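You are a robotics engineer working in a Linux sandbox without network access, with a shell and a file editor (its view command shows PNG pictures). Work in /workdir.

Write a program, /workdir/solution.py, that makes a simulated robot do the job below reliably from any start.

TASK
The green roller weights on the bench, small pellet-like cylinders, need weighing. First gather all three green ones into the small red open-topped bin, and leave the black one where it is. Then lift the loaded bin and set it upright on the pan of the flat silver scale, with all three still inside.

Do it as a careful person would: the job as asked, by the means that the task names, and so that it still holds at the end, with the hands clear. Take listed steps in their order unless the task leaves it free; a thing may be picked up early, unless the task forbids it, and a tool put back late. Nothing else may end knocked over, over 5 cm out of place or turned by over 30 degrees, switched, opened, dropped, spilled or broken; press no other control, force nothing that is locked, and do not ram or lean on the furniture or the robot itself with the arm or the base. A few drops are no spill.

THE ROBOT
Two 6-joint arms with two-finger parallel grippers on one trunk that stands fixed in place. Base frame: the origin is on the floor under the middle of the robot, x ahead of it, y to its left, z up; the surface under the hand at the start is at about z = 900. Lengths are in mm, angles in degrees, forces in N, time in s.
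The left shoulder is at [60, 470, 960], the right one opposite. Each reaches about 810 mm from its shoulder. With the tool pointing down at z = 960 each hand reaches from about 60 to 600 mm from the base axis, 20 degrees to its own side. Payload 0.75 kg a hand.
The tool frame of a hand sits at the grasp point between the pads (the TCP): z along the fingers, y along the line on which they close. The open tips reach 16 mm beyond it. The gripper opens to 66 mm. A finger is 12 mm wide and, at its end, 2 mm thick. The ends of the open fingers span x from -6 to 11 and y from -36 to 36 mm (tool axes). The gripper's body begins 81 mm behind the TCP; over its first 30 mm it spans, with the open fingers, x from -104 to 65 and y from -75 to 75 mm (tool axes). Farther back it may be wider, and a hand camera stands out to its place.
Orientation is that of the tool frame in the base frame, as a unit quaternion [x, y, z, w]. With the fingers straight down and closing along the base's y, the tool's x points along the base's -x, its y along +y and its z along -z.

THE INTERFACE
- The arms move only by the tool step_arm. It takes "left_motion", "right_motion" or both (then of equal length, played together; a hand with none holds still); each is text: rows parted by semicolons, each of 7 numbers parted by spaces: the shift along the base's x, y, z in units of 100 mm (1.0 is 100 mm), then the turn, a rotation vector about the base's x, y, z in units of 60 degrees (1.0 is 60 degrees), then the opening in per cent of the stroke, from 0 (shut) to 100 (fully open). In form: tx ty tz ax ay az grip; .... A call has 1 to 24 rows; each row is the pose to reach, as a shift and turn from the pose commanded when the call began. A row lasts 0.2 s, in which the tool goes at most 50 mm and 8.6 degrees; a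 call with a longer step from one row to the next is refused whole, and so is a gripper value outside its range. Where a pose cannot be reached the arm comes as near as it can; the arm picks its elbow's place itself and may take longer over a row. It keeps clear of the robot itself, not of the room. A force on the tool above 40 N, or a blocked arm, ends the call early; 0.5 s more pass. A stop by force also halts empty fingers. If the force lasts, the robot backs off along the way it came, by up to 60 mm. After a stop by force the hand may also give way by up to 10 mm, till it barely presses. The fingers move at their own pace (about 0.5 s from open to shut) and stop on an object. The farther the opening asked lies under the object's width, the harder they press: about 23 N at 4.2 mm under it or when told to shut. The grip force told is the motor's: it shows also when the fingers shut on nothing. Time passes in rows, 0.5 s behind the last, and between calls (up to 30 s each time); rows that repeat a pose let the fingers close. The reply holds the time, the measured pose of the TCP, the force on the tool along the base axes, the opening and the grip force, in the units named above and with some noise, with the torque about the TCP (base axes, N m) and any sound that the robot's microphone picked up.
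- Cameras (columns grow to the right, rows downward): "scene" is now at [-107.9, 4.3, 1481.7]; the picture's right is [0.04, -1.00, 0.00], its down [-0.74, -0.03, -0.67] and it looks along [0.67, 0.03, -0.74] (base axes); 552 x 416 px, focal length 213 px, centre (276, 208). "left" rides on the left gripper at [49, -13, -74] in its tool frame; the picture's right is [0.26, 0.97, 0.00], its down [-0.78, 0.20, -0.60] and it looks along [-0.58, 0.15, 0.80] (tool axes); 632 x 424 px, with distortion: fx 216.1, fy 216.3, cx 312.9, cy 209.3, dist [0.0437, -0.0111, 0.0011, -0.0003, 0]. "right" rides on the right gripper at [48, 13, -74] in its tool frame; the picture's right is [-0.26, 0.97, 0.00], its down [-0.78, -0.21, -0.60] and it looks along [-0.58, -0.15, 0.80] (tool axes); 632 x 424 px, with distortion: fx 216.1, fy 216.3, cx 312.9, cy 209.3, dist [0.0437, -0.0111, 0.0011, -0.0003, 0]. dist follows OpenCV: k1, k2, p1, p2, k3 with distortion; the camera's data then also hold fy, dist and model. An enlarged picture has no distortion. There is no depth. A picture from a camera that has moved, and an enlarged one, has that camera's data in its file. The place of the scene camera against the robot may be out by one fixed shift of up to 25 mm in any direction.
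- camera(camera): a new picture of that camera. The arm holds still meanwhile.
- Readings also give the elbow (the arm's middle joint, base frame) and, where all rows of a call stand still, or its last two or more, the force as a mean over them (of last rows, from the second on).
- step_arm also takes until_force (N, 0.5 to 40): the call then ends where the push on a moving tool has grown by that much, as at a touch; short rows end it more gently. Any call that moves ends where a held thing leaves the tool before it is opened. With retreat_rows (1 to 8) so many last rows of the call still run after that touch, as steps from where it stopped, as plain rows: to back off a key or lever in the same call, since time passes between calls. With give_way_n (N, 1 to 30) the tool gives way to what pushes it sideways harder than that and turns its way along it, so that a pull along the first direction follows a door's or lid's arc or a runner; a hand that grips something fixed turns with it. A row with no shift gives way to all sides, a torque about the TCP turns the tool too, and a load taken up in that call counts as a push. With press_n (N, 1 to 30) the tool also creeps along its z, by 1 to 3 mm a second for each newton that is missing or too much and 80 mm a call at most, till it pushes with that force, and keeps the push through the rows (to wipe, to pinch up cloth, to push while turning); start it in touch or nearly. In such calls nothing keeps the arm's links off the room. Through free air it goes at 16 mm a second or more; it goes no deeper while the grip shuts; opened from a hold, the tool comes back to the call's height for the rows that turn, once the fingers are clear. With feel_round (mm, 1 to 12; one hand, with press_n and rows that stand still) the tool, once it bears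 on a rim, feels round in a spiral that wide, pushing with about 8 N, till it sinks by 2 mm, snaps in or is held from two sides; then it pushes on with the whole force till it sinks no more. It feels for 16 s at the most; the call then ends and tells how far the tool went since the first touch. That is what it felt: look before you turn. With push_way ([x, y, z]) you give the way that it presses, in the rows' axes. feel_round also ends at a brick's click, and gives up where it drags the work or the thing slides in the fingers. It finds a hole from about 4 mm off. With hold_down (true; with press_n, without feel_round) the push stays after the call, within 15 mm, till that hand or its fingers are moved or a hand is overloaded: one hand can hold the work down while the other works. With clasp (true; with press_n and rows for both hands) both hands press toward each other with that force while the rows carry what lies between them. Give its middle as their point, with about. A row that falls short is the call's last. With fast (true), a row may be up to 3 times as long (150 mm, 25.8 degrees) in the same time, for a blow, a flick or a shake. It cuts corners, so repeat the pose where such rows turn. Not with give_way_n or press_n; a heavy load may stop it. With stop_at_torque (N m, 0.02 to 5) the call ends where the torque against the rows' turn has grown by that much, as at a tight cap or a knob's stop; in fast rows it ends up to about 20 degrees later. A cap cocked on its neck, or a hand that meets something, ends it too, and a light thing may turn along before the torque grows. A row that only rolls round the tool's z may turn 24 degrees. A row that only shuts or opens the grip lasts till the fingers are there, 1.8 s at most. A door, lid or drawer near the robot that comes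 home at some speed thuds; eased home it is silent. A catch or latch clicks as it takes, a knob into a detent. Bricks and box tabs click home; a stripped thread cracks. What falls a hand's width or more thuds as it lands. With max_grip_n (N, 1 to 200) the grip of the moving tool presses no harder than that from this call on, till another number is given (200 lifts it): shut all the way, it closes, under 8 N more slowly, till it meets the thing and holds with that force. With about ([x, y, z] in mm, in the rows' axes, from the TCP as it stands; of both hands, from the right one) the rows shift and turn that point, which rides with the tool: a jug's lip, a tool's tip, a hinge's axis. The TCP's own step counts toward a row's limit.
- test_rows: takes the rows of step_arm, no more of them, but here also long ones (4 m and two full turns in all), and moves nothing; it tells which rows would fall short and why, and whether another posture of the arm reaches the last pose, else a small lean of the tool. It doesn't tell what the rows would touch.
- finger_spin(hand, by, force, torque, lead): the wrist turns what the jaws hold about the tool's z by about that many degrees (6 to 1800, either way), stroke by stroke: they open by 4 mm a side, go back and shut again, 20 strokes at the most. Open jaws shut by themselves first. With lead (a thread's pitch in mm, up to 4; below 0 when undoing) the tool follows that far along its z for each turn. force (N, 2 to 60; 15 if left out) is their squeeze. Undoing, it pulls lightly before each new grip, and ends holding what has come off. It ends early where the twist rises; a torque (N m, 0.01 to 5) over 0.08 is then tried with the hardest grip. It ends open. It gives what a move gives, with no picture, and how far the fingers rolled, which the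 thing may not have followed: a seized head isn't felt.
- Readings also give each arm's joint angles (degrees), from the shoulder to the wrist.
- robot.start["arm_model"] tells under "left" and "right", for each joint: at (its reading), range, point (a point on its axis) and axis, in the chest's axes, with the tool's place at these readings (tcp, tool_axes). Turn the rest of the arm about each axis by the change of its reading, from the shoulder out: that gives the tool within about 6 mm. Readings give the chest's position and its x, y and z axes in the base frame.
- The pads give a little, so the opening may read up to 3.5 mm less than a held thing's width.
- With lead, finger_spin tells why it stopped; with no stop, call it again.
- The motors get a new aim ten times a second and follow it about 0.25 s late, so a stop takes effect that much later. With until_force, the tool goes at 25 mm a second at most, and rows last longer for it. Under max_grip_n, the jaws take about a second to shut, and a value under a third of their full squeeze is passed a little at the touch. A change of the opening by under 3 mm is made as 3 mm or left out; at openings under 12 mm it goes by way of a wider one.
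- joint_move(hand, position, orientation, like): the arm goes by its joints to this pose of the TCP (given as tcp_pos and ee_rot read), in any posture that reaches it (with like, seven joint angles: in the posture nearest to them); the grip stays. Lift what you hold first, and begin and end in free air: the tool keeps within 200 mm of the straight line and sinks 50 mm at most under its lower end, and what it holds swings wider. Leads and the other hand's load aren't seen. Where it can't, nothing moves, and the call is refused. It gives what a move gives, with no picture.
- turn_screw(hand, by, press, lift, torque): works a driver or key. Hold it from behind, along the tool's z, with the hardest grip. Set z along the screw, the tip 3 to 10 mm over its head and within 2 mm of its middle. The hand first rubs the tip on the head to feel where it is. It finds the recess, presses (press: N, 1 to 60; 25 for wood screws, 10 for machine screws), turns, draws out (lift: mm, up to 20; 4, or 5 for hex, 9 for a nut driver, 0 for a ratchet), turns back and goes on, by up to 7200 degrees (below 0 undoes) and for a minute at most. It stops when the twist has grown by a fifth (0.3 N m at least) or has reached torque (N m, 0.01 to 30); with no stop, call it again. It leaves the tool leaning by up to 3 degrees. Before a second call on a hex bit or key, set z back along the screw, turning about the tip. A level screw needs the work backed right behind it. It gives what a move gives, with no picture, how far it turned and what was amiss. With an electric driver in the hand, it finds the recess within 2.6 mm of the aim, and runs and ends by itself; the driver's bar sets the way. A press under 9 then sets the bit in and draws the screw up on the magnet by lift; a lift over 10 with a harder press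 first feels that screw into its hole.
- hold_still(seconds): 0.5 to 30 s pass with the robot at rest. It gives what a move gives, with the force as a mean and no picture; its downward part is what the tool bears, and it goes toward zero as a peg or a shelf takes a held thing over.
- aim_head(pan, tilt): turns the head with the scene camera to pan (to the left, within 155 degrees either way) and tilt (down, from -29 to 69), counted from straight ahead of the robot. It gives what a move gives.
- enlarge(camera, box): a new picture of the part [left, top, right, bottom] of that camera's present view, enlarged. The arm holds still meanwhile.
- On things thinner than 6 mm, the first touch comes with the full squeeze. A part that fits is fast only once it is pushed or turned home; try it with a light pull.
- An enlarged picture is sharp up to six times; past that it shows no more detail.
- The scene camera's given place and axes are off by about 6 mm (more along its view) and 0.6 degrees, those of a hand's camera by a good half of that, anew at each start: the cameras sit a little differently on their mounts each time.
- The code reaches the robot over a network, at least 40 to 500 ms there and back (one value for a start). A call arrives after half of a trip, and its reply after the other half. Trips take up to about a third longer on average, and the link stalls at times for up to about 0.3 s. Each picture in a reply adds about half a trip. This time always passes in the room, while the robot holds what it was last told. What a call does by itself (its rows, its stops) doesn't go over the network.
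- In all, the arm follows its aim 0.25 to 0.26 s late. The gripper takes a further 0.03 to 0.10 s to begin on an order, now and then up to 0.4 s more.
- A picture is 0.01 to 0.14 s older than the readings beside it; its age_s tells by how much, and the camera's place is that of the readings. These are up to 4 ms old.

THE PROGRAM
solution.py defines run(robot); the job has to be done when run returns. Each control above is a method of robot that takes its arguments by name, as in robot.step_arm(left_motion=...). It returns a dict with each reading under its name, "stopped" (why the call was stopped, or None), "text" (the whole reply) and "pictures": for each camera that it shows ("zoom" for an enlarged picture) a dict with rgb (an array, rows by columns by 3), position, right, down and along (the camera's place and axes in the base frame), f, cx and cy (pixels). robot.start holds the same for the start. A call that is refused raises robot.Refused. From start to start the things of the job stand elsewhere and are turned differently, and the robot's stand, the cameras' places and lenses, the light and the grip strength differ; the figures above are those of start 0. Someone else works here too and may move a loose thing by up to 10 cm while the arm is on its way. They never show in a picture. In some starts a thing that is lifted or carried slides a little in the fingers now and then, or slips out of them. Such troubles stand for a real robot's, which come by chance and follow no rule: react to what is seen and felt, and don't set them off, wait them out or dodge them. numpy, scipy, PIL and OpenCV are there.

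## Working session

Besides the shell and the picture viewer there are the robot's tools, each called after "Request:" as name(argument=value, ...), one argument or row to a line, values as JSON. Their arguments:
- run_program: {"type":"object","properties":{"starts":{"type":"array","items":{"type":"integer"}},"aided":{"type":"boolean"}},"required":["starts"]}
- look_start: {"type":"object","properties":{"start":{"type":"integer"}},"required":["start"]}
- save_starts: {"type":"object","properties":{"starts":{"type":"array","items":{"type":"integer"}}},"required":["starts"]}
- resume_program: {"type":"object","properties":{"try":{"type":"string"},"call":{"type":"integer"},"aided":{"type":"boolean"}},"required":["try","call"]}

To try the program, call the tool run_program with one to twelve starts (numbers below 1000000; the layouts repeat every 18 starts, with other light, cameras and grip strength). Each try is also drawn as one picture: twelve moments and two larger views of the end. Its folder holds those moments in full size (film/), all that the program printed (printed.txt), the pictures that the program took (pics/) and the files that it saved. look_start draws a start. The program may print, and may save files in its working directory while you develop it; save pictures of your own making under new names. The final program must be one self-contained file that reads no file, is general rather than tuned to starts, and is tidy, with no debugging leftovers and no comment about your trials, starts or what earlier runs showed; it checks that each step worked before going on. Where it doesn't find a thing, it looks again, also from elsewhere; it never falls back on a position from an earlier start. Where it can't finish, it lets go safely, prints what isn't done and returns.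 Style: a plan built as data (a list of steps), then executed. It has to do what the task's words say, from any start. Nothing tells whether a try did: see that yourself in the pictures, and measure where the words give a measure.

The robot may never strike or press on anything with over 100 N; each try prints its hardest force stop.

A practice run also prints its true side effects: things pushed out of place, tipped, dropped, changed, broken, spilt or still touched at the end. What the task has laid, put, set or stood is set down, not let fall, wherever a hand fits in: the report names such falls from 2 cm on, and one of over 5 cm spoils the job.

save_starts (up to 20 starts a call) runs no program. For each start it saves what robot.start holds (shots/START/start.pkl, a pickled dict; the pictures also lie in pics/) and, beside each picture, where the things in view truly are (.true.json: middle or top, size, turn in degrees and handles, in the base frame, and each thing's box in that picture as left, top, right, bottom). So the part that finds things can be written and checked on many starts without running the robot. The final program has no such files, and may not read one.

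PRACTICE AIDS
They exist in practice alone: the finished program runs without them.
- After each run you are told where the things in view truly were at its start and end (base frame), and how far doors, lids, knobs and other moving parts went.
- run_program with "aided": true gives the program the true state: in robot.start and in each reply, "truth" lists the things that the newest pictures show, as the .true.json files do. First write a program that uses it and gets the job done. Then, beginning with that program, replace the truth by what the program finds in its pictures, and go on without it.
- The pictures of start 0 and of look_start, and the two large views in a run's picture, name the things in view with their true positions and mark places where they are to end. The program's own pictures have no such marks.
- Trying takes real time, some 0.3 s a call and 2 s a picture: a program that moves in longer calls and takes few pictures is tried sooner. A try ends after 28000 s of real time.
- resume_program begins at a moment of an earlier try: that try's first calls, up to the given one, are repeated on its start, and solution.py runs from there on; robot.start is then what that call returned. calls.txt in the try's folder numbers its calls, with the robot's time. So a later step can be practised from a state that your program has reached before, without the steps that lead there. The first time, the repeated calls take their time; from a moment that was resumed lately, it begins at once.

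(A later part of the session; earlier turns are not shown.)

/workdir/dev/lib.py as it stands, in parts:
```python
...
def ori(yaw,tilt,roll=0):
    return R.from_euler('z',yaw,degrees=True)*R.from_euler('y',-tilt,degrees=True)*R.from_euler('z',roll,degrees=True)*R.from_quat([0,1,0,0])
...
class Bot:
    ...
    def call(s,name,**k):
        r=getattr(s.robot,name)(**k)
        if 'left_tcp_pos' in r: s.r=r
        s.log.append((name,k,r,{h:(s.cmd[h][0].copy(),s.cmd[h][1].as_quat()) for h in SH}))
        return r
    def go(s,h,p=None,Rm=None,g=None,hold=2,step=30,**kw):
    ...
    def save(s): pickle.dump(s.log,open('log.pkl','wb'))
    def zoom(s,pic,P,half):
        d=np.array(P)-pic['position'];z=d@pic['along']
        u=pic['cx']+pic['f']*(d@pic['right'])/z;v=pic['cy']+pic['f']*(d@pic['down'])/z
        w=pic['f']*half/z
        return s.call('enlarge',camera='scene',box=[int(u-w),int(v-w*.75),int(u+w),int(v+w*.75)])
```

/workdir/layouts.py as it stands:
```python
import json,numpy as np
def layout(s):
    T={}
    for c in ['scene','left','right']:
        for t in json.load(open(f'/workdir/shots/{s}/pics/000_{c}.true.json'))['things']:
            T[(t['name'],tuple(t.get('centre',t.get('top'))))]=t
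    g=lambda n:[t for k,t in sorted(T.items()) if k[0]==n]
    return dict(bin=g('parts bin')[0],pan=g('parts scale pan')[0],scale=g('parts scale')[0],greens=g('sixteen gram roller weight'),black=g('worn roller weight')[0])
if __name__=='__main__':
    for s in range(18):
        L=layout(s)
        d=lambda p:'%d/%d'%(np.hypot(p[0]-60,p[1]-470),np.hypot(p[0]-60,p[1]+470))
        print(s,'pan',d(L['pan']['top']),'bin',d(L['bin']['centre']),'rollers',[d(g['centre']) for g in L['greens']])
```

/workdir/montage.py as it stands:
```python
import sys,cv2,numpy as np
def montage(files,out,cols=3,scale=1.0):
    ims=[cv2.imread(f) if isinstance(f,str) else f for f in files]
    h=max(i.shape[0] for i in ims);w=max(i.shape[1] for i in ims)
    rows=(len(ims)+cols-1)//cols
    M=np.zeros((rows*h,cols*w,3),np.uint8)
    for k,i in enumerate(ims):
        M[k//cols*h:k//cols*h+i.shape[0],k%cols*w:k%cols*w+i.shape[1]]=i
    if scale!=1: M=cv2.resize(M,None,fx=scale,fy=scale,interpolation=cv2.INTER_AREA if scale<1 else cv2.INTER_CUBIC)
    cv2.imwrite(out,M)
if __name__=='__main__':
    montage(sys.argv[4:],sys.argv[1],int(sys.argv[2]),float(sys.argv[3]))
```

```bash
cd /workdir; head -22 runs/003_start0/printed.txt; P=runs/003_start0/pics; ls $P | grep png | tr '\n' ' '; python3 montage.py m1.png 3 1.15 $(ls $P/*zoom.png)
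```

```text
r cmd [ 250. -400. 1150.] err [ 3.2 -1.4  5.9] [ 0.3  0.2 -0.2] F [9.8, 5.9, 9.1] w 66.0 0.0 t 3.1 
l cmd [ 300.  100. 1130.] err [-2.1  0.1  1.6] [-0.2  0.   0. ] F [-13.7, 19.2, -17.9] w 66.0 0.1 t 4.8 
l cmd [ 400.  100. 1130.] err [  2.4  -4.  -13.7] [ 1.5  1.  -0.4] F [10.5, -21.3, 8.3] w 66.0 0.1 t 7.8 
l cmd [ 400.  100. 1130.] err [  2.1  -3.8 -13.1] [ 1.3  0.7 -0.5] F [10.4, -17.5, 7.0] w 23.0 0.0 t 10.5 
l cmd [ 400.  100. 1130.] err [-0.7 -1.8 -9.3] [ 1.1  2.1 -0.3] F [-5.3, 9.1, -10.2] w 23.0 0.0 t 14.9 
l cmd [ 330.  100. 1100.] err [-1.4  0.4  2. ] [-0.5  0.5 -0.6] F [5.0, -7.8, 9.0] w 66.0 0.0 t 18.2 
l cmd [ 365.   -4. 1020.] err [0.  3.5 1.9] [-0.6  0.6 -0. ] F [3.3, -5.1, 8.2] w 66.0 0.1 t 20.4 
l cmd [365.  -4. 990.] err [-0.7  2.8  4.2] [-0.6  0.6 -0. ] F [4.0, -3.8, 7.3] w 66.0 0.1 t 22.0 
l cmd [365.  -4. 960.] err [-3.3  4.5  3.4] [-0.6  0.6 -0.1] F [2.4, -2.3, 6.4] w 66.0 0.1 t 23.5 
l cmd [365.  -4. 950.] err [-2.4  3.2  3.9] [-0.6  0.6 -0.1] F [1.9, -3.3, 6.8] w 66.0 0.0 t 24.9 
l cmd [365.  -4. 945.] err [-2.5  3.   4. ] [-0.7  0.5 -0.1] F [2.2, -4.5, 6.6] w 66.0 0.0 t 26.4 
l cmd [365.  -4. 940.] err [-2.8  3.   4.2] [-0.6  0.6 -0.1] F [1.8, -3.8, 7.5] w 66.0 0.1 t 27.9 
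l cmd [365.  -4. 945.] err [-3.3  4.1 -1.6] [-0.2  0.8 -0.2] F [-5.9, 9.8, -1.3] w 66.0 0.0 t 29.3 
l cmd [365.  -4. 950.] err [-4.   5.  -5.5] [ 0.1  1.2 -0.2] F [-9.6, 13.8, -5.6] w 66.0 0.0 t 30.8 
l cmd [365.  -4. 955.] err [-4.   5.1 -7.6] [ 0.3  1.3 -0.3] F [-8.4, 12.3, -5.3] w 66.0 0.0 t 32.2 
l cmd [365.  -4. 960.] err [-3.4  4.7 -9.5] [ 0.5  1.3 -0.3] F [-8.8, 11.2, -5.9] w 66.0 0.0 t 33.7 
l cmd [365.  -4. 965.] err [ -3.3   4.2 -10.6] [ 0.5  1.4 -0.2] F [-8.2, 10.8, -6.2] w 66.0 0.0 t 35.2 
l cmd [ 365.   -4. 1000.] err [ -2.    2.  -16.3] [ 1.2  1.9 -0.3] F [-3.8, 7.3, -9.2] w 66.0 0.1 t 36.9 
l cmd [ 365.   -4. 1000.] err [ -1.9   1.5 -14.3] [ 1.   1.7 -0.3] F [0.2, 2.6, -6.2] w 66.0 0.0 t 40.7 
l cmd [ 370.   -4. 1000.] err [-4.   1.4 -7.6] [ 0.6  1.5 -0.4] F [-8.3, 13.3, -7.1] w 66.0 0.1 t 42.7 
l cmd [ 375.   -4. 1000.] err [-3.4  2.2 -1.9] [ 0.2  1.1 -0.4] F [-12.7, 17.9, -7.1] w 66.0 0.0 t 44.2 
l cmd [ 380.   -4. 1000.] err [-3.4  3.1 -1. ] [ 0.1  1.1 -0.6] F [-14.1, 18.4, -6.8] w 66.0 0.0 t 45.6 
000_left.png 000_right.png 000_scene.png 003_scene.png 005_zoom.png 008_zoom.png 010_zoom.png 030_left.png 040_left.png 042_left.png 045_left.png 047_left.png 050_left.png 052_left.png 055_left.png 057_left.png 064_right.png 066_right.png 068_right.png 071_right.png 073_right.png 075_right.png 
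```

View /workdir/m1.png

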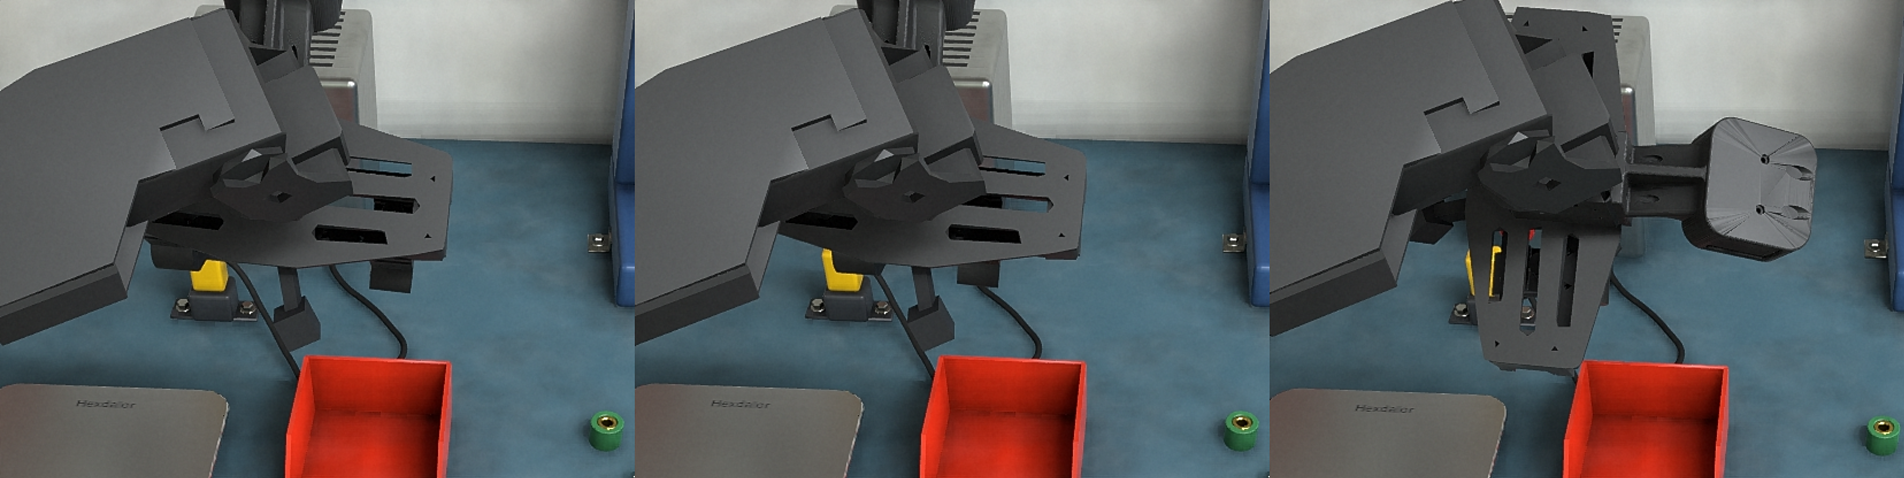

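```bash
cd /workdir; cat > dev/e3.py <<'E'
def run(robot):
    b=Bot(robot); b.show=lambda h:None
    b.go('right',[250,-400,1150],ori(0,0))
    h='left'
    b.go(h,[250,400,1150],ori(0,0))
    b.call('aim_head',pan=5,tilt=45)
    pic=b.call('camera',camera='scene')['pictures']['scene']
    T={t['name']:t for t in b.log[-1][2]['truth']['things']} if isinstance(b.log[-1][2]['truth'],dict) else {t['name']:t for t in b.log[-1][2]['truth']}
    b.zoom(pic,T['parts bin']['centre'],110)
    b.zoom(pic,T['parts scale']['centre'],170)
    b.zoom(pic,np.array(T['parts bin']['centre'])+[0,-60,0],330)
    if abs(T['parts bin']['yaw']-166)<2:
        b.go(h,[330,200,1130],ori(-45,30))
        P=np.array([330,-50,1130.])
        for roll,g in ((0,100),(0,35),(90,35)):
            x=pic['position']-P; x[1]=0; x/=np.linalg.norm(x); z=np.array([0,-1.,0])
            Rm=R.from_matrix(np.c_[x,np.cross(z,x),z])*R.from_euler('z',roll,degrees=True)
            b.go(h,P,Rm,g,hold=3)
            b.zoom(pic,b.r[h+'_tcp_pos']-Rm.apply([0,0,60]),150)
            print(b.r[h+'_tcp_pos'],b.r[h+'_joint angles'])
    b.save()
E
cat dev/lib.py dev/e3.py > solution.py
```

```text
(no output)
```

Request:
run_program(
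  starts=[1,2,4,11],
  aided=true,
)

```text
start 1: the program ran to its end; ended at 20 s after 14 calls; force stops 0; side effects: none; picture: runs/004_start1/film.png
truly, at the start (base frame, mm): sixteen gram roller weight middle [575.0, -68.0, 909.0], turned 59.0 degrees; parts bin middle [466.0, 38.0, 926.0], turned 166.0 degrees; sixteen gram roller weight middle [373.0, -151.0, 909.0], turned 179.0 degrees; sixteen gram roller weight middle [505.0, -153.0, 909.0], turned 81.0 degrees; parts scale pan top [428.0, 210.0, 918.0], turned -90.0 degrees; parts scale tare button middle [324.0, 155.0, 919.0], slid to -0.0 (shut 0.0, open 2.0); worn roller weight middle [340.0, 60.0, 909.0], turned 90.0 degrees; parts scale middle [410.0, 210.0, 909.0], turned -90.0 degrees; test plug lead middle [606.0, 67.0, 910.0]; test plug middle [630.0, 160.0, 942.0], turned 90.0 degrees
truly, at the end (base frame, mm): sixteen gram roller weight middle [575.0, -68.0, 909.0], turned 59.0 degrees; parts bin middle [466.0, 38.0, 926.0], turned 166.0 degrees; sixteen gram roller weight middle [373.0, -151.0, 909.0], turned 179.0 degrees; sixteen gram roller weight middle [505.0, -153.0, 909.0], turned 81.0 degrees; parts scale pan top [428.0, 210.0, 918.0], turned -90.0 degrees; worn roller weight middle [340.0, 60.0, 909.0], turned 90.0 degrees; parts scale tare button middle [324.0, 155.0, 919.0], slid to -0.0 (shut 0.0, open 2.0); cloth middle [384.0, -504.0, 905.0], its own corners [[425.0, -553.0, 901.0], [428.0, -547.0, 902.0], [431.0, -543.0, 903.0], [424.0, -547.0, 906.0]], 29% lying open; parts scale middle [410.0, 210.0, 909.0], turned -90.0 degrees; test plug lead middle [606.0, 67.0, 910.0]; test plug middle [630.0, 160.0, 942.0], turned 90.0 degrees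; soldering iron lead middle [511.0, -628.0, 906.0]; injector fuel head middle [735.0, -200.0, 1172.0], turned to 85.0 degrees (shut 0.0, open 85.0)
truly, parts that move: parts scale tare button slides from 0 (shut) to 2 (open) mm: -0 at the start, -0 to -0 on the way, -0 at the end; load key slides from 0 (shut) to 4 (open) mm: -0 at the start, -0 to -0 on the way, -0 at the end; injector fuel head turns from 0 (shut) to 85 (open) degrees: 85 at the start, 85 to 85 on the way, 85 at the end
[330.5, -45.4, 1136.3] [49.9, 14.0, 0.0, 95.5, 112.3, 42.8, 10.3]
[330.3, -45.6, 1135.1] [49.9, 14.0, 0.0, 95.7, 112.7, 42.8, 10.0]
[326.9, -48.0, 1129.4] [49.9, 15.0, 0.0, 95.6, 112.5, 44.6, -79.8]

start 2: the program ran to its end; ended at 9 s after 7 calls; force stops 0; side effects: none; picture: runs/004_start2/film.png
truly, at the start (base frame, mm): sixteen gram roller weight middle [453.0, -49.0, 909.0], turned 90.0 degrees; parts bin middle [458.0, 53.0, 926.0], turned -23.0 degrees; sixteen gram roller weight middle [364.0, -64.0, 909.0], turned 91.0 degrees; sixteen gram roller weight middle [329.0, 70.0, 909.0], turned 4.0 degrees; parts scale pan top [428.0, 310.0, 918.0], turned -90.0 degrees; worn roller weight middle [340.0, 160.0, 909.0], turned 90.0 degrees; parts scale tare button middle [324.0, 255.0, 919.0], slid to -0.0 (shut 0.0, open 2.0); parts scale middle [410.0, 310.0, 909.0], turned -90.0 degrees; cloth middle [384.0, -404.0, 905.0], its own corners [[426.0, -453.0, 901.0], [428.0, -446.0, 902.0], [431.0, -443.0, 903.0], [425.0, -446.0, 906.0]], 29% lying open; test plug lead middle [606.0, 167.0, 910.0]; test plug middle [630.0, 260.0, 942.0], turned 90.0 degrees
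truly, at the end (base frame, mm): sixteen gram roller weight middle [453.0, -49.0, 909.0], turned 90.0 degrees; parts bin middle [458.0, 53.0, 926.0], turned -23.0 degrees; sixteen gram roller weight middle [364.0, -64.0, 909.0], turned 91.0 degrees; sixteen gram roller weight middle [329.0, 70.0, 909.0], turned 4.0 degrees; parts scale pan top [428.0, 310.0, 918.0], turned -90.0 degrees; cloth middle [384.0, -404.0, 905.0], its own corners [[426.0, -453.0, 901.0], [428.0, -446.0, 902.0], [431.0, -443.0, 903.0], [425.0, -446.0, 906.0]], 29% lying open; parts scale tare button middle [324.0, 255.0, 919.0], slid to -0.0 (shut 0.0, open 2.0); parts scale middle [410.0, 310.0, 909.0], turned -90.0 degrees; worn roller weight middle [340.0, 160.0, 909.0], turned 90.0 degrees; flat lead battery middle [420.0, 650.0, 959.0], turned -90.0 degrees; soldering iron lead middle [511.0, -527.0, 906.0]; charging plug lead middle [604.0, 488.0, 910.0]; soldering iron middle [598.0, -644.0, 940.0], turned -90.0 degrees
truly, parts that move: parts scale tare button slides from 0 (shut) to 2 (open) mm: -0 at the start, -0 to -0 on the way, -0 at the end

start 4: the program ran to its end; ended at 7 s after 7 calls; force stops 0; side effects: none; picture: runs/004_start4/film.png
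truly, at the start (base frame, mm): sixteen gram roller weight middle [413.0, -124.0, 909.0], turned 179.0 degrees; parts bin middle [441.0, 107.0, 926.0], turned 100.0 degrees; sixteen gram roller weight middle [331.0, 62.0, 909.0], turned -43.0 degrees; sixteen gram roller weight middle [325.0, 1.0, 909.0], turned 26.0 degrees; parts scale pan top [428.0, 310.0, 918.0], turned -90.0 degrees; parts scale tare button middle [324.0, 255.0, 919.0], slid to -0.0 (shut 0.0, open 2.0); worn roller weight middle [340.0, 160.0, 909.0], turned 90.0 degrees; cloth middle [384.0, -404.0, 905.0], its own corners [[425.0, -453.0, 901.0], [428.0, -447.0, 902.0], [431.0, -443.0, 903.0], [424.0, -447.0, 906.0]], 29% lying open; parts scale middle [410.0, 310.0, 909.0], turned -90.0 degrees; soldering iron lead middle [511.0, -528.0, 906.0]; test plug lead middle [606.0, 167.0, 910.0]; soldering iron middle [597.0, -644.0, 940.0], turned -90.0 degrees; test plug middle [630.0, 260.0, 942.0], turned 90.0 degrees
truly, at the end (base frame, mm): sixteen gram roller weight middle [413.0, -124.0, 909.0], turned 179.0 degrees; parts bin middle [441.0, 107.0, 926.0], turned 100.0 degrees; sixteen gram roller weight middle [331.0, 62.0, 909.0], turned -43.0 degrees; sixteen gram roller weight middle [325.0, 1.0, 909.0], turned 26.0 degrees; parts scale pan top [428.0, 310.0, 918.0], turned -90.0 degrees; cloth middle [384.0, -404.0, 905.0], its own corners [[425.0, -453.0, 901.0], [428.0, -447.0, 902.0], [431.0, -443.0, 903.0], [424.0, -447.0, 906.0]], 29% lying open; parts scale tare button middle [324.0, 255.0, 919.0], slid to -0.0 (shut 0.0, open 2.0); parts scale middle [410.0, 310.0, 909.0], turned -90.0 degrees; worn roller weight middle [340.0, 160.0, 909.0], turned 90.0 degrees; flat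 lead battery middle [420.0, 650.0, 959.0], turned -90.0 degrees; soldering iron lead middle [511.0, -528.0, 906.0]; charging plug lead middle [604.0, 488.0, 910.0]; soldering iron middle [597.0, -644.0, 940.0], turned -90.0 degrees
truly, parts that move: parts scale tare button slides from 0 (shut) to 2 (open) mm: -0 at the start, -0 to -0 on the way, -0 at the end

start 11: the program ran to its end; ended at 5 s after 7 calls; force stops 0; side effects: none; picture: runs/004_start11/film.png
truly, at the start (base frame, mm): sixteen gram roller weight middle [352.0, 66.0, 909.0], turned -94.0 degrees; parts bin middle [549.0, 78.0, 926.0], turned -43.0 degrees; sixteen gram roller weight middle [398.0, 114.0, 909.0], turned 1.0 degrees; sixteen gram roller weight middle [407.0, 72.0, 909.0], turned -118.0 degrees; parts scale pan top [478.0, 360.0, 918.0], turned -90.0 degrees; worn roller weight middle [390.0, 210.0, 909.0], turned 90.0 degrees; parts scale tare button middle [374.0, 305.0, 919.0], slid to -0.0 (shut 0.0, open 2.0); cloth middle [434.0, -354.0, 905.0], its own corners [[475.0, -403.0, 901.0], [478.0, -397.0, 902.0], [481.0, -393.0, 903.0], [474.0, -397.0, 906.0]], 29% lying open; parts scale middle [460.0, 360.0, 909.0], turned -90.0 degrees; soldering iron lead middle [561.0, -478.0, 906.0]; soldering iron middle [647.0, -594.0, 940.0], turned -90.0 degrees; test plug lead middle [656.0, 217.0, 910.0]; solder reel middle [410.0, -802.0, 937.0], turned -90.0 degrees; test plug middle [680.0, 310.0, 942.0], turned 90.0 degrees
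truly, at the end (base frame, mm): sixteen gram roller weight middle [352.0, 66.0, 909.0], turned -94.0 degrees; parts bin middle [549.0, 78.0, 926.0], turned -43.0 degrees; sixteen gram roller weight middle [398.0, 114.0, 909.0], turned 1.0 degrees; sixteen gram roller weight middle [407.0, 72.0, 909.0], turned -118.0 degrees; parts scale pan top [478.0, 360.0, 918.0], turned -90.0 degrees; parts scale tare button middle [374.0, 305.0, 919.0], slid to -0.0 (shut 0.0, open 2.0); cloth middle [434.0, -354.0, 905.0], its own corners [[475.0, -403.0, 901.0], [478.0, -397.0, 902.0], [481.0, -393.0, 903.0], [474.0, -397.0, 906.0]], 29% lying open; parts scale middle [460.0, 360.0, 909.0], turned -90.0 degrees; worn roller weight middle [390.0, 210.0, 909.0], turned 90.0 degrees; soldering iron lead middle [561.0, -478.0, 906.0]; flat lead battery middle [470.0, 700.0, 959.0], turned -90.0 degrees
truly, parts that move: parts scale tare button slides from 0 (shut) to 2 (open) mm: -0 at the start, -0 to -0 on the way, -0 at the end
```

```bash
cd /workdir; Z1=($(ls runs/004_start1/pics/*zoom.png)); Z2=($(ls runs/004_start2/pics/*zoom.png)); Z4=($(ls runs/004_start4/pics/*zoom.png)); Z11=($(ls runs/004_start11/pics/*zoom.png)); echo ${Z1[@]} ${Z2[@]} ${Z4[@]} ${Z11[@]}; python3 montage.py m1.png 3 1 ${Z1[3]} ${Z1[4]} ${Z1[5]} ${Z1[0]} ${Z2[0]} ${Z4[0]} ${Z11[0]} ${Z1[1]} ${Z11[2]}
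```

```text
runs/004_start1/pics/006_zoom.png runs/004_start1/pics/007_zoom.png runs/004_start1/pics/008_zoom.png runs/004_start1/pics/012_zoom.png runs/004_start1/pics/014_zoom.png runs/004_start1/pics/017_zoom.png runs/004_start2/pics/006_zoom.png runs/004_start2/pics/007_zoom.png runs/004_start2/pics/008_zoom.png runs/004_start4/pics/006_zoom.png runs/004_start4/pics/007_zoom.png runs/004_start4/pics/008_zoom.png runs/004_start11/pics/006_zoom.png runs/004_start11/pics/007_zoom.png runs/004_start11/pics/008_zoom.png
```

View /workdir/m1.png

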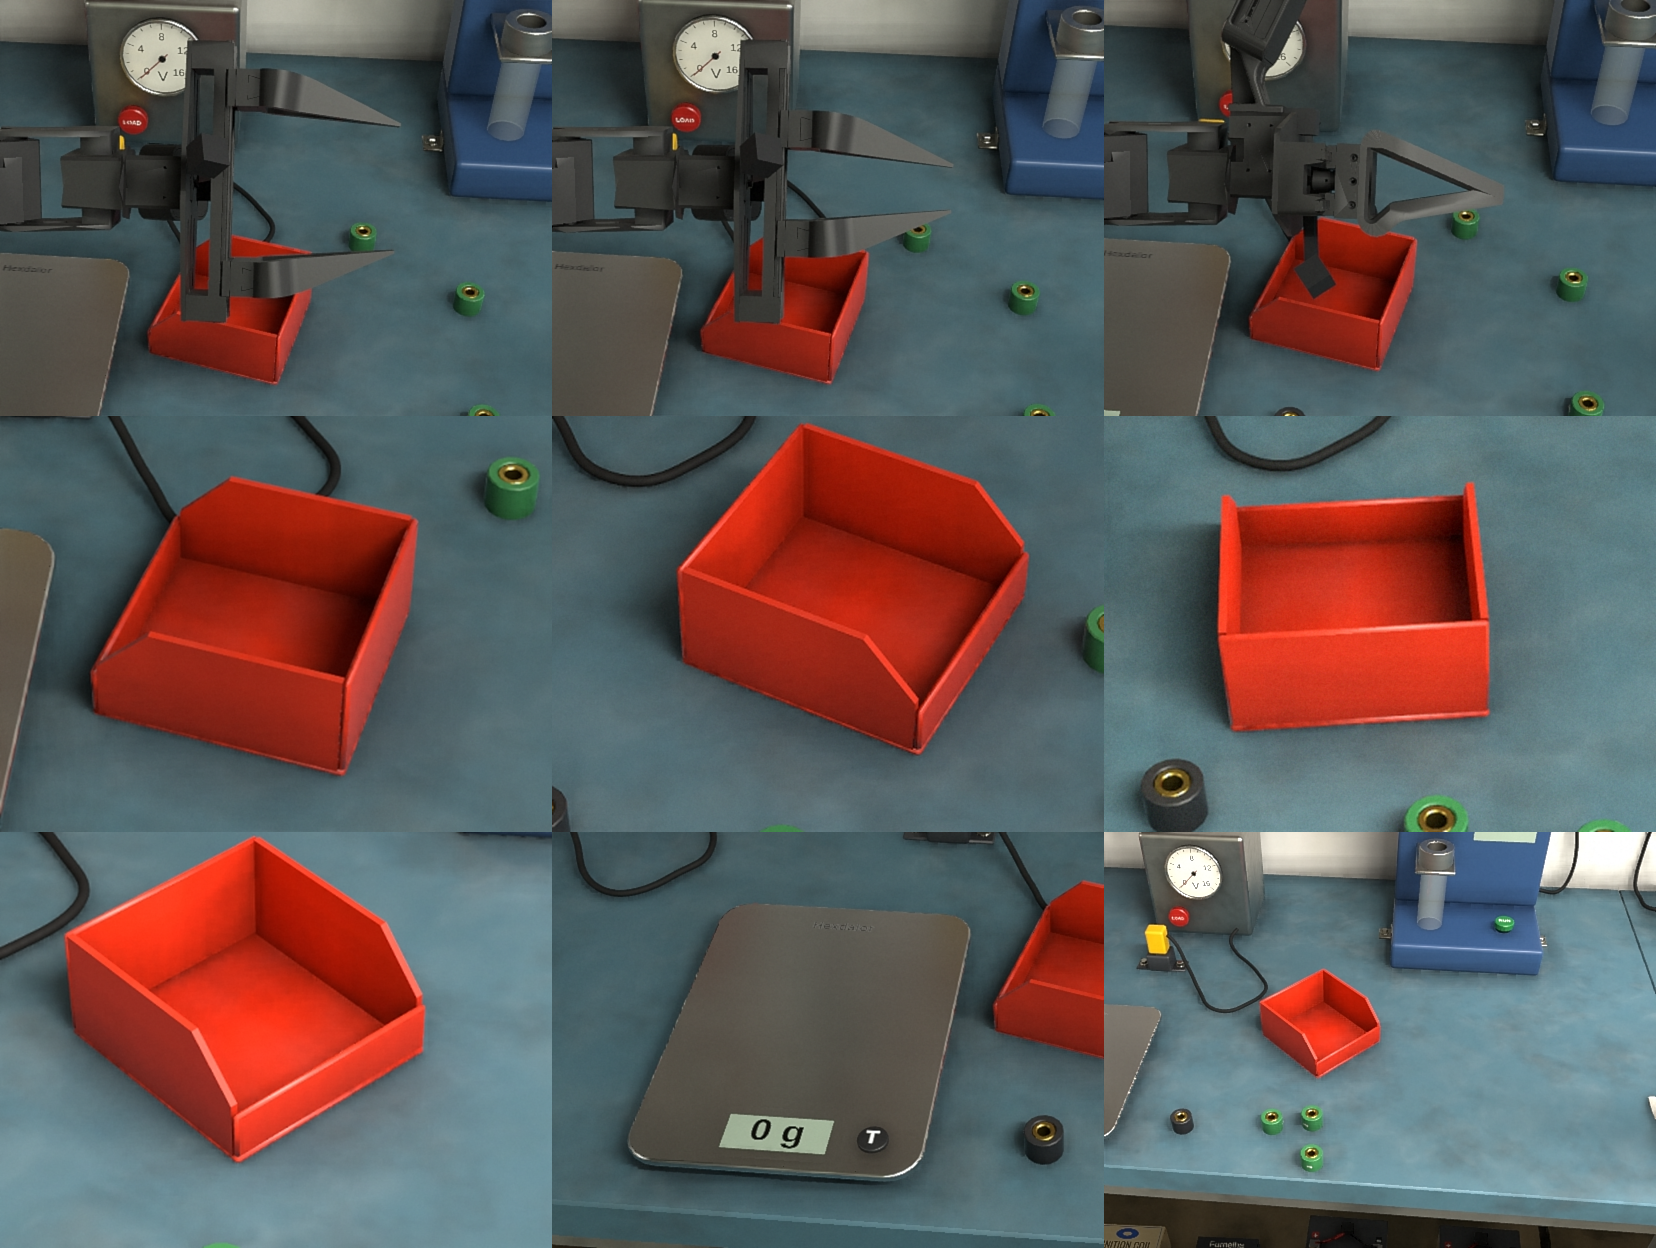

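```bash
cd /workdir; cat > dev/fitbin.py <<'E'
import numpy as np,json
from scipy.optimize import least_squares
from scipy.spatial.transform import Rotation as R
def proj(c,P):
    d=P-np.array(c['position']); z=d@c['along']
    return np.c_[c['cx']+c['f']*(d@c['right'])/z,c['cy']+c['f']*(d@c['down'])/z]
def V(p):
    ys,hf,ye,he,t,zf=p
    return dict(btl=[-50,52.5,52],btr=[50,52.5,52],sr=[50,ys,52],sl=[-50,ys,52],er=[50,ye,he],el=[-50,ye,he],ftr=[50,-52.5,hf],ftl=[-50,-52.5,hf],fbr=[50,-52.5,0],fbl=[-50,-52.5,0],bbl=[-50,52.5,0],bbr=[50,52.5,0],sli=[-50+t,ys,52],floor_br=[50-t,52.5-t,zf])
D=[('runs/004_start11/pics/006_zoom.json',(0,832),[549,78,900],-43,dict(btl=(66,934),btr=(254,837),sr=(387,921),er=(422,996),ftr=(425,1008),fbr=(424,1052),fbl=(237,1162),ftl=(237,1114),el=(230,1105),sl=(191,1033),sli=(199,1028),bbl=(72,1030),floor_br=(256,934))),
('runs/004_start2/pics/006_zoom.json',(552,416),[458,53,900],-23,dict(btl=(678,569),btr=(805,423),sr=(978,479),er=(1025,544),ftr=(1029,555),fbr=(1026,592),fbl=(919,754),el=(914,703),sl=(863,639),bbl=(683,661),floor_br=(805,517))),
('runs/004_start1/pics/006_zoom.json',(0,416),[466,38,900],166,dict(btr=(347,681),btl=(418,520),sl=(232,477),sr=(149,637),fbr=(94,711),bbr=(343,775),ftr=(92,673)))]
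def res(x):
    out=[]
    v=V(x[:6])
    for i,(f,o,c,yaw,pts) in enumerate(D):
        cam=json.load(open(f)); q=x[6+4*i:10+4*i]
        P=R.from_euler('z',yaw+q[3],degrees=True).apply([v[k] for k in pts])+c+q[:3]
        out.append((proj(cam,P)-(np.array(list(pts.values()))-o)).ravel())
    return np.concatenate(out)
s=least_squares(res,np.r_[-20,25,-50,28,4,4,np.zeros(12)])
print(np.round(s.x,1),np.round(s.fun,1))
E
python3 dev/fitbin.py; P=runs/003_start0/pics;  python3 montage.py m1.png 3 1 $P/030_left.png $P/040_left.png $P/047_left.png $P/050_left.png $P/052_left.png $P/055_left.png $P/064_right.png $P/068_right.png $P/073_right.png
```

```text
[-27.8  23.7 -49.7  27.9   2.7   2.8  20.   14.8   9.   -0.4   7.   -9.
  20.   -0.2  14.   10.4  -7.7   0.1] [-1.3 -1.8  1.1 -1.6 -1.7  1.9 -1.2 -0.3  0.2 -1.  -1.1 -0.4  0.6  0.7
 -0.8  3.8  1.2  1.   1.4 -3.3 -1.  -1.3  2.5  2.1  0.2  0.3 -0.5 -1.9
 -2.5 -1.1  0.4  2.7 -0.9 -0.4  0.6 -1.6 -0.7  3.5 -0.1  0.7  0.8 -0.5
  0.8 -1.6  1.1  0.8  0.8 -0.4  0.7  3.1 -1.1 -1.9 -0.   0.1 -0.6 -1.5
  1.3  1.2 -0.9  0.1  0.5 -1.4]
```

View /workdir/m1.png

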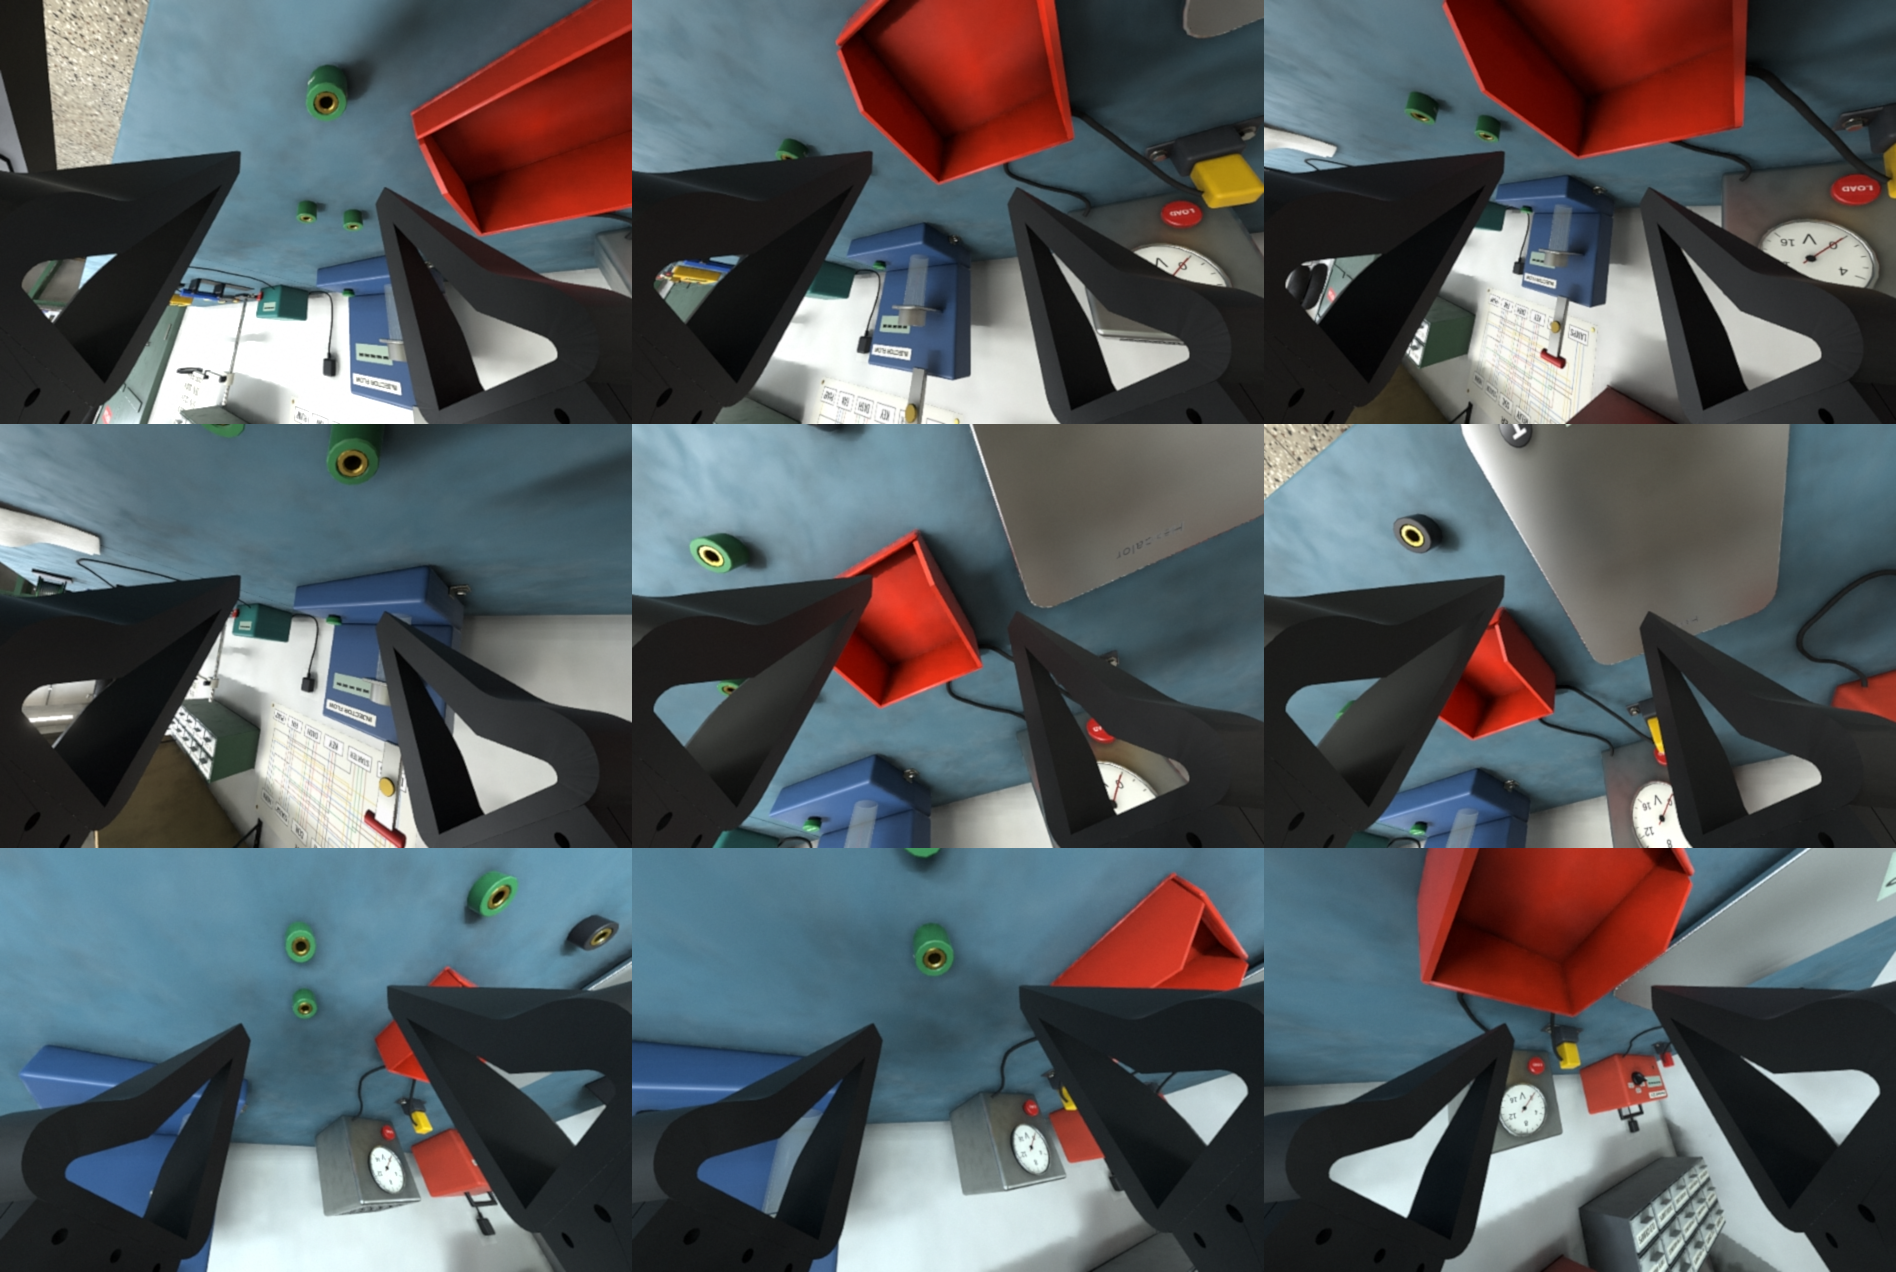

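```bash
cd /workdir; cat > dev/vis0.py <<'E'
import numpy as np,cv2,pickle
from scipy.spatial.transform import Rotation as R
from scipy.optimize import least_squares
from scipy import ndimage as ndi
class View:
    def __init__(s,pic):
        s.rgb=pic['rgb']; s.h,s.w=s.rgb.shape[:2]
        s.pos=np.array(pic['position'],float)
        s.axes=R.from_matrix(np.c_[pic['right'],pic['down'],pic['along']]).as_matrix()
        s.K=np.array([[pic['f'],0,pic['cx']],[0,pic.get('fy',pic['f']),pic['cy']],[0,0,1.]])
        s.dist=np.array(pic.get('dist',np.zeros(5)),float)
    def pix(s,Pc):
        z=np.maximum(Pc[:,2],5);x=Pc[:,0]/z;y=Pc[:,1]/z
        k1,k2,p1,p2,k3=s.dist; r2=np.minimum(x*x+y*y,3.5); k=1+k1*r2+k2*r2**2
        return np.c_[s.K[0,0]*(x*k+2*p1*x*y+p2*(r2+2*x*x))+s.K[0,2],s.K[1,1]*(y*k+p1*(r2+2*y*y)+2*p2*x*y)+s.K[1,2]]
    def project(s,P,e=None):
        P=np.atleast_2d(P)
        if e is not None:  # true = rot(e[3:]) about pivot + e[:3]
            P=R.from_rotvec(np.radians(e[3:])).inv().apply(P-s.pivot-e[:3])+s.pivot
        return s.pix((P-s.pos)@s.axes)
def binV():
    return np.array([[x,y,z] for x in(-50,50) for y,z in((52.5,0),(52.5,52),(-27.5,52),(-49.5,28),(-52.5,25),(-52.5,0))],float)
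FACES=[[0,1,2,3,4,5],[6,7,8,9,10,11],[0,1,7,6],[0,5,11,6],[4,5,11,10]]
def binEdges():
    V=binV();E=set()
    for f in FACES:
        for a,b in zip(f,f[1:]+f[:1]): E.add((min(a,b),max(a,b)))
    return V,sorted(E)
E
cat > dev/pnp.py <<'E'
import sys; sys.path.insert(0,'dev'); sys.path.insert(0,'.')
from vis0 import *
from montage import montage
log=pickle.load(open(sys.argv[1],'rb'))
import layouts
L=layouts.layout(int(sys.argv[2]))
V,E=binEdges()
Rb=R.from_euler('z',L['bin']['yaw'],degrees=True); cb=np.r_[L['bin']['centre'][:2],900]
Vw=Rb.apply(V)+cb
def dense(f):
    return np.concatenate([np.linspace(Vw[a],Vw[b],12) for a,b in zip(f,f[1:]+f[:1])])
ims=[]
for name,k,r,cmd in log:
    for h,pic in r.get('pictures',{}).items():
        if h not in('left','right') or name=='start': continue
        v=View(pic); rd=last; v.pivot=np.array(rd[h+'_tcp_pos'])
        f=cv2.GaussianBlur(v.rgb.astype(np.float32),(0,0),0.7)
        red=(f[...,0]-f[...,1:].max(2))/(f[...,0]+f[...,1:].max(2)+15)
        isred=red>0.25
        blue=(f[...,2]-f[...,0])/(f[...,2]+f[...,0]+10)>0.12
        brass=((f[...,0]-f[...,2])/(f[...,0]+f[...,2]+10)>0.25)&(f[...,1]>0.65*f[...,0])&(f[...,0]>f[...,1]*1.0)
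        lab,n=ndi.label(ndi.binary_fill_holes(ndi.binary_closing(brass)))
        cents=[np.array(ndi.center_of_mass(lab==i)[::-1]) for i in range(1,n+1) if 12<(lab==i).sum()<900]
        cents=np.array(cents).reshape(-1,2)
        e=np.zeros(6)
        tops=np.array([np.r_[g['centre'][:2],917] for g in L['greens']+[L['black']]])
        for rng in (35,25,15,8,4,3):
            m=np.zeros((v.h,v.w),np.uint8)
            for fc in FACES: cv2.fillPoly(m,[np.round(v.project(dense(fc),e)).astype(np.int32)],1)
            PP=[];N=[];T=[]
            for a,b in E:
                P=np.linspace(Vw[a],Vw[b],int(np.linalg.norm(Vw[a]-Vw[b])/4)+3)[1:-1]
                u=v.project(P,e); t=v.project(P+(Vw[b]-Vw[a])*0.01,e)-u; t/=np.linalg.norm(t,axis=1)[:,None]+1e-9
                for p,uu,tt in zip(P,u,t):
                    if not(5<uu[0]<v.w-6 and 5<uu[1]<v.h-6): continue
                    n=np.array([-tt[1],tt[0]]); g=lambda q:m[int(round(q[1])),int(round(q[0]))]
                    if g(uu+2.5*n)==g(uu-2.5*n): continue
                    if g(uu+2.5*n): n=-n
                    ss=np.arange(-rng,rng+.1,.5); q=uu+ss[:,None]*n
                    pr=ndi.map_coordinates(red,q.T[::-1],order=1,mode='nearest')-0.25
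                    i=np.where((pr[:-1]>0)&(pr[1:]<=0))[0]
                    if not len(i): continue
                    i=i[np.argmin(abs(ss[i]))]; s0=ss[i]+.5*pr[i]/(pr[i]-pr[i+1]); o=uu+(s0+4)*n
                    if not(0<o[0]<v.w-1 and 0<o[1]<v.h-1) or not blue[int(o[1]),int(o[0])]: continue
                    PP.append(p);N.append(n);T.append(uu+s0*n)
            PP=np.array(PP).reshape(-1,3);N=np.array(N).reshape(-1,2);T=np.array(T).reshape(-1,2)
            ut=v.project(tops,e); pairs=[(i,np.argmin(np.linalg.norm(cents-u,axis=1))) for i,u in enumerate(ut) if len(cents) and np.linalg.norm(cents-u,axis=1).min()<rng*1.0]
            def res(e):
                o=[((v.project(PP,e)-T)*N).sum(1)] if len(PP) else []
                for i,j in pairs: o.append(3*(v.project(tops[i],e)[0]-cents[j]))
                return np.concatenate(o+[e*np.r_[[.1]*3,[.2]*3]])
            s=least_squares(res,e,loss='soft_l1',f_scale=max(1,rng/5)); e=s.x
        Rt=R.from_quat(rd[h+'_ee_rot'])
        az=np.degrees(np.arctan2(v.pivot[1]-(470 if h=='left' else -470),v.pivot[0]-60)); Ra=R.from_euler('z',-az,degrees=True)
        print(h[0],np.round(v.pivot),'J',np.round(rd[h+'_joint angles'])[[1,3,4,5,6]],'d(rad,tan,z)',np.round(Ra.apply(e[:3]),1),'rot',np.round(Ra.apply(e[3:]),1),len(PP),len(pairs),'%.2f'%np.median(abs(s.fun)))
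        im=v.rgb[...,::-1].copy()
        for fc in FACES: cv2.polylines(im,[np.round(v.project(dense(fc),e)).astype(np.int32)],True,(0,255,255))
        for u in v.project(tops,e): cv2.circle(im,tuple(np.clip(u,-999,9999).astype(int)),3,(255,0,255),-1)
        ims.append(im)
    if 'left_tcp_pos' in r: last=r
montage(ims,'m1.png',4,0.6)
E
python3 dev/pnp.py runs/003_start0/log.pkl 0;python3 dev/pnp.py runs/002_start0/log.pkl 0
```

```text
l [363.  -2. 986.] J [26. 71.  1. 60. -1.] d(rad,tan,z) [ 0.5 -2.5 -4.2] rot [ 3.7 -1.2 -2. ] 76 1 0.27
l [ 464.   73. 1014.] J [26. 65.  1. 65. -1.] d(rad,tan,z) [ 2.6  3.3 -2. ] rot [ 1.1  0.2 -3.7] 74 0 0.38
l [ 467.   73. 1015.] J [26. 65.  1. 64. 44.] d(rad,tan,z) [-0.5 -6.8 -3.1] rot [ 5.5 -1.6 -1.4] 84 1 0.53
l [ 465.   74. 1018.] J [ 26.  64.   1.  66. -46.] d(rad,tan,z) [ 3.3 -1.9 -1.6] rot [ 4.4  0.5 -0.8] 65 1 0.38
l [ 469.   74. 1003.] J [17. 88.  2. 32. -2.] d(rad,tan,z) [ 2.1 -7.  -2.4] rot [ 4.3 -0.4 -2. ] 68 1 0.26
l [499. -84. 993.] J [45. 46.  2. 40. -2.] d(rad,tan,z) [ 0.  -1.8 -0.2] rot [-0.6 -0.  -0. ] 0 1 0.05
l [ 441.  128. 1003.] J [35. 48.  1. 99. -0.] d(rad,tan,z) [-0.5 -1.2 -0.3] rot [ 4.1  0.2 -0.7] 65 2 0.28
l [ 400.  201. 1012.] J [16. 78.  1. 88. -1.] d(rad,tan,z) [-2.2  1.4 -1.1] rot [ 3.4 -0.4 -1.3] 47 1 0.15
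l [ 398.  203. 1018.] J [ 16.  77.   1.  90. -90.] d(rad,tan,z) [-1.5  2.  -2.6] rot [ 4.7 -1.4 -1.5] 34 0 0.25
r [ 446. -120. 1022.] J [23. 67.  1. 76. -1.] d(rad,tan,z) [ 2.5 -1.8  3.7] rot [ 2.5  0.4 -0. ] 62 4 0.82
r [ 449. -118.  966.] J [24. 76.  1. 65. -1.] d(rad,tan,z) [ 1.8 -1.2  4. ] rot [ 2.   0.1 -0.7] 38 3 0.46
r [495. -92. 980.] J [28. 68.  1. 59. -1.] d(rad,tan,z) [ 2.8 -2.7  4.2] rot [1.9 0.7 0.2] 55 1 0.18
r [ 465.   68. 1015.] J [39. 51.  2. 46. -1.] d(rad,tan,z) [-0.2 -4.5  6.1] rot [ 1.6 -0.2 -0.5] 58 0 0.20
r [466.  68. 997.] J [43. 45.  2. 53. -1.] d(rad,tan,z) [-1.  -5.1  5.8] rot [ 2.1 -0.4  0.6] 70 0 0.25
r [364.  -7. 982.] J [ 28.  66.   1.  68. -31.] d(rad,tan,z) [ 0.4 -0.3  7.9] rot [ 2.4  0.6 -0.1] 92 2 0.31Traceback (most recent call last):
  File "/workdir/dev/pnp.py", line 13, in <module>
    for name,k,r,cmd in log:
        ^^^^^^^^^^^^
ValueError: not enough values to unpack (expected 4, got 3)
```

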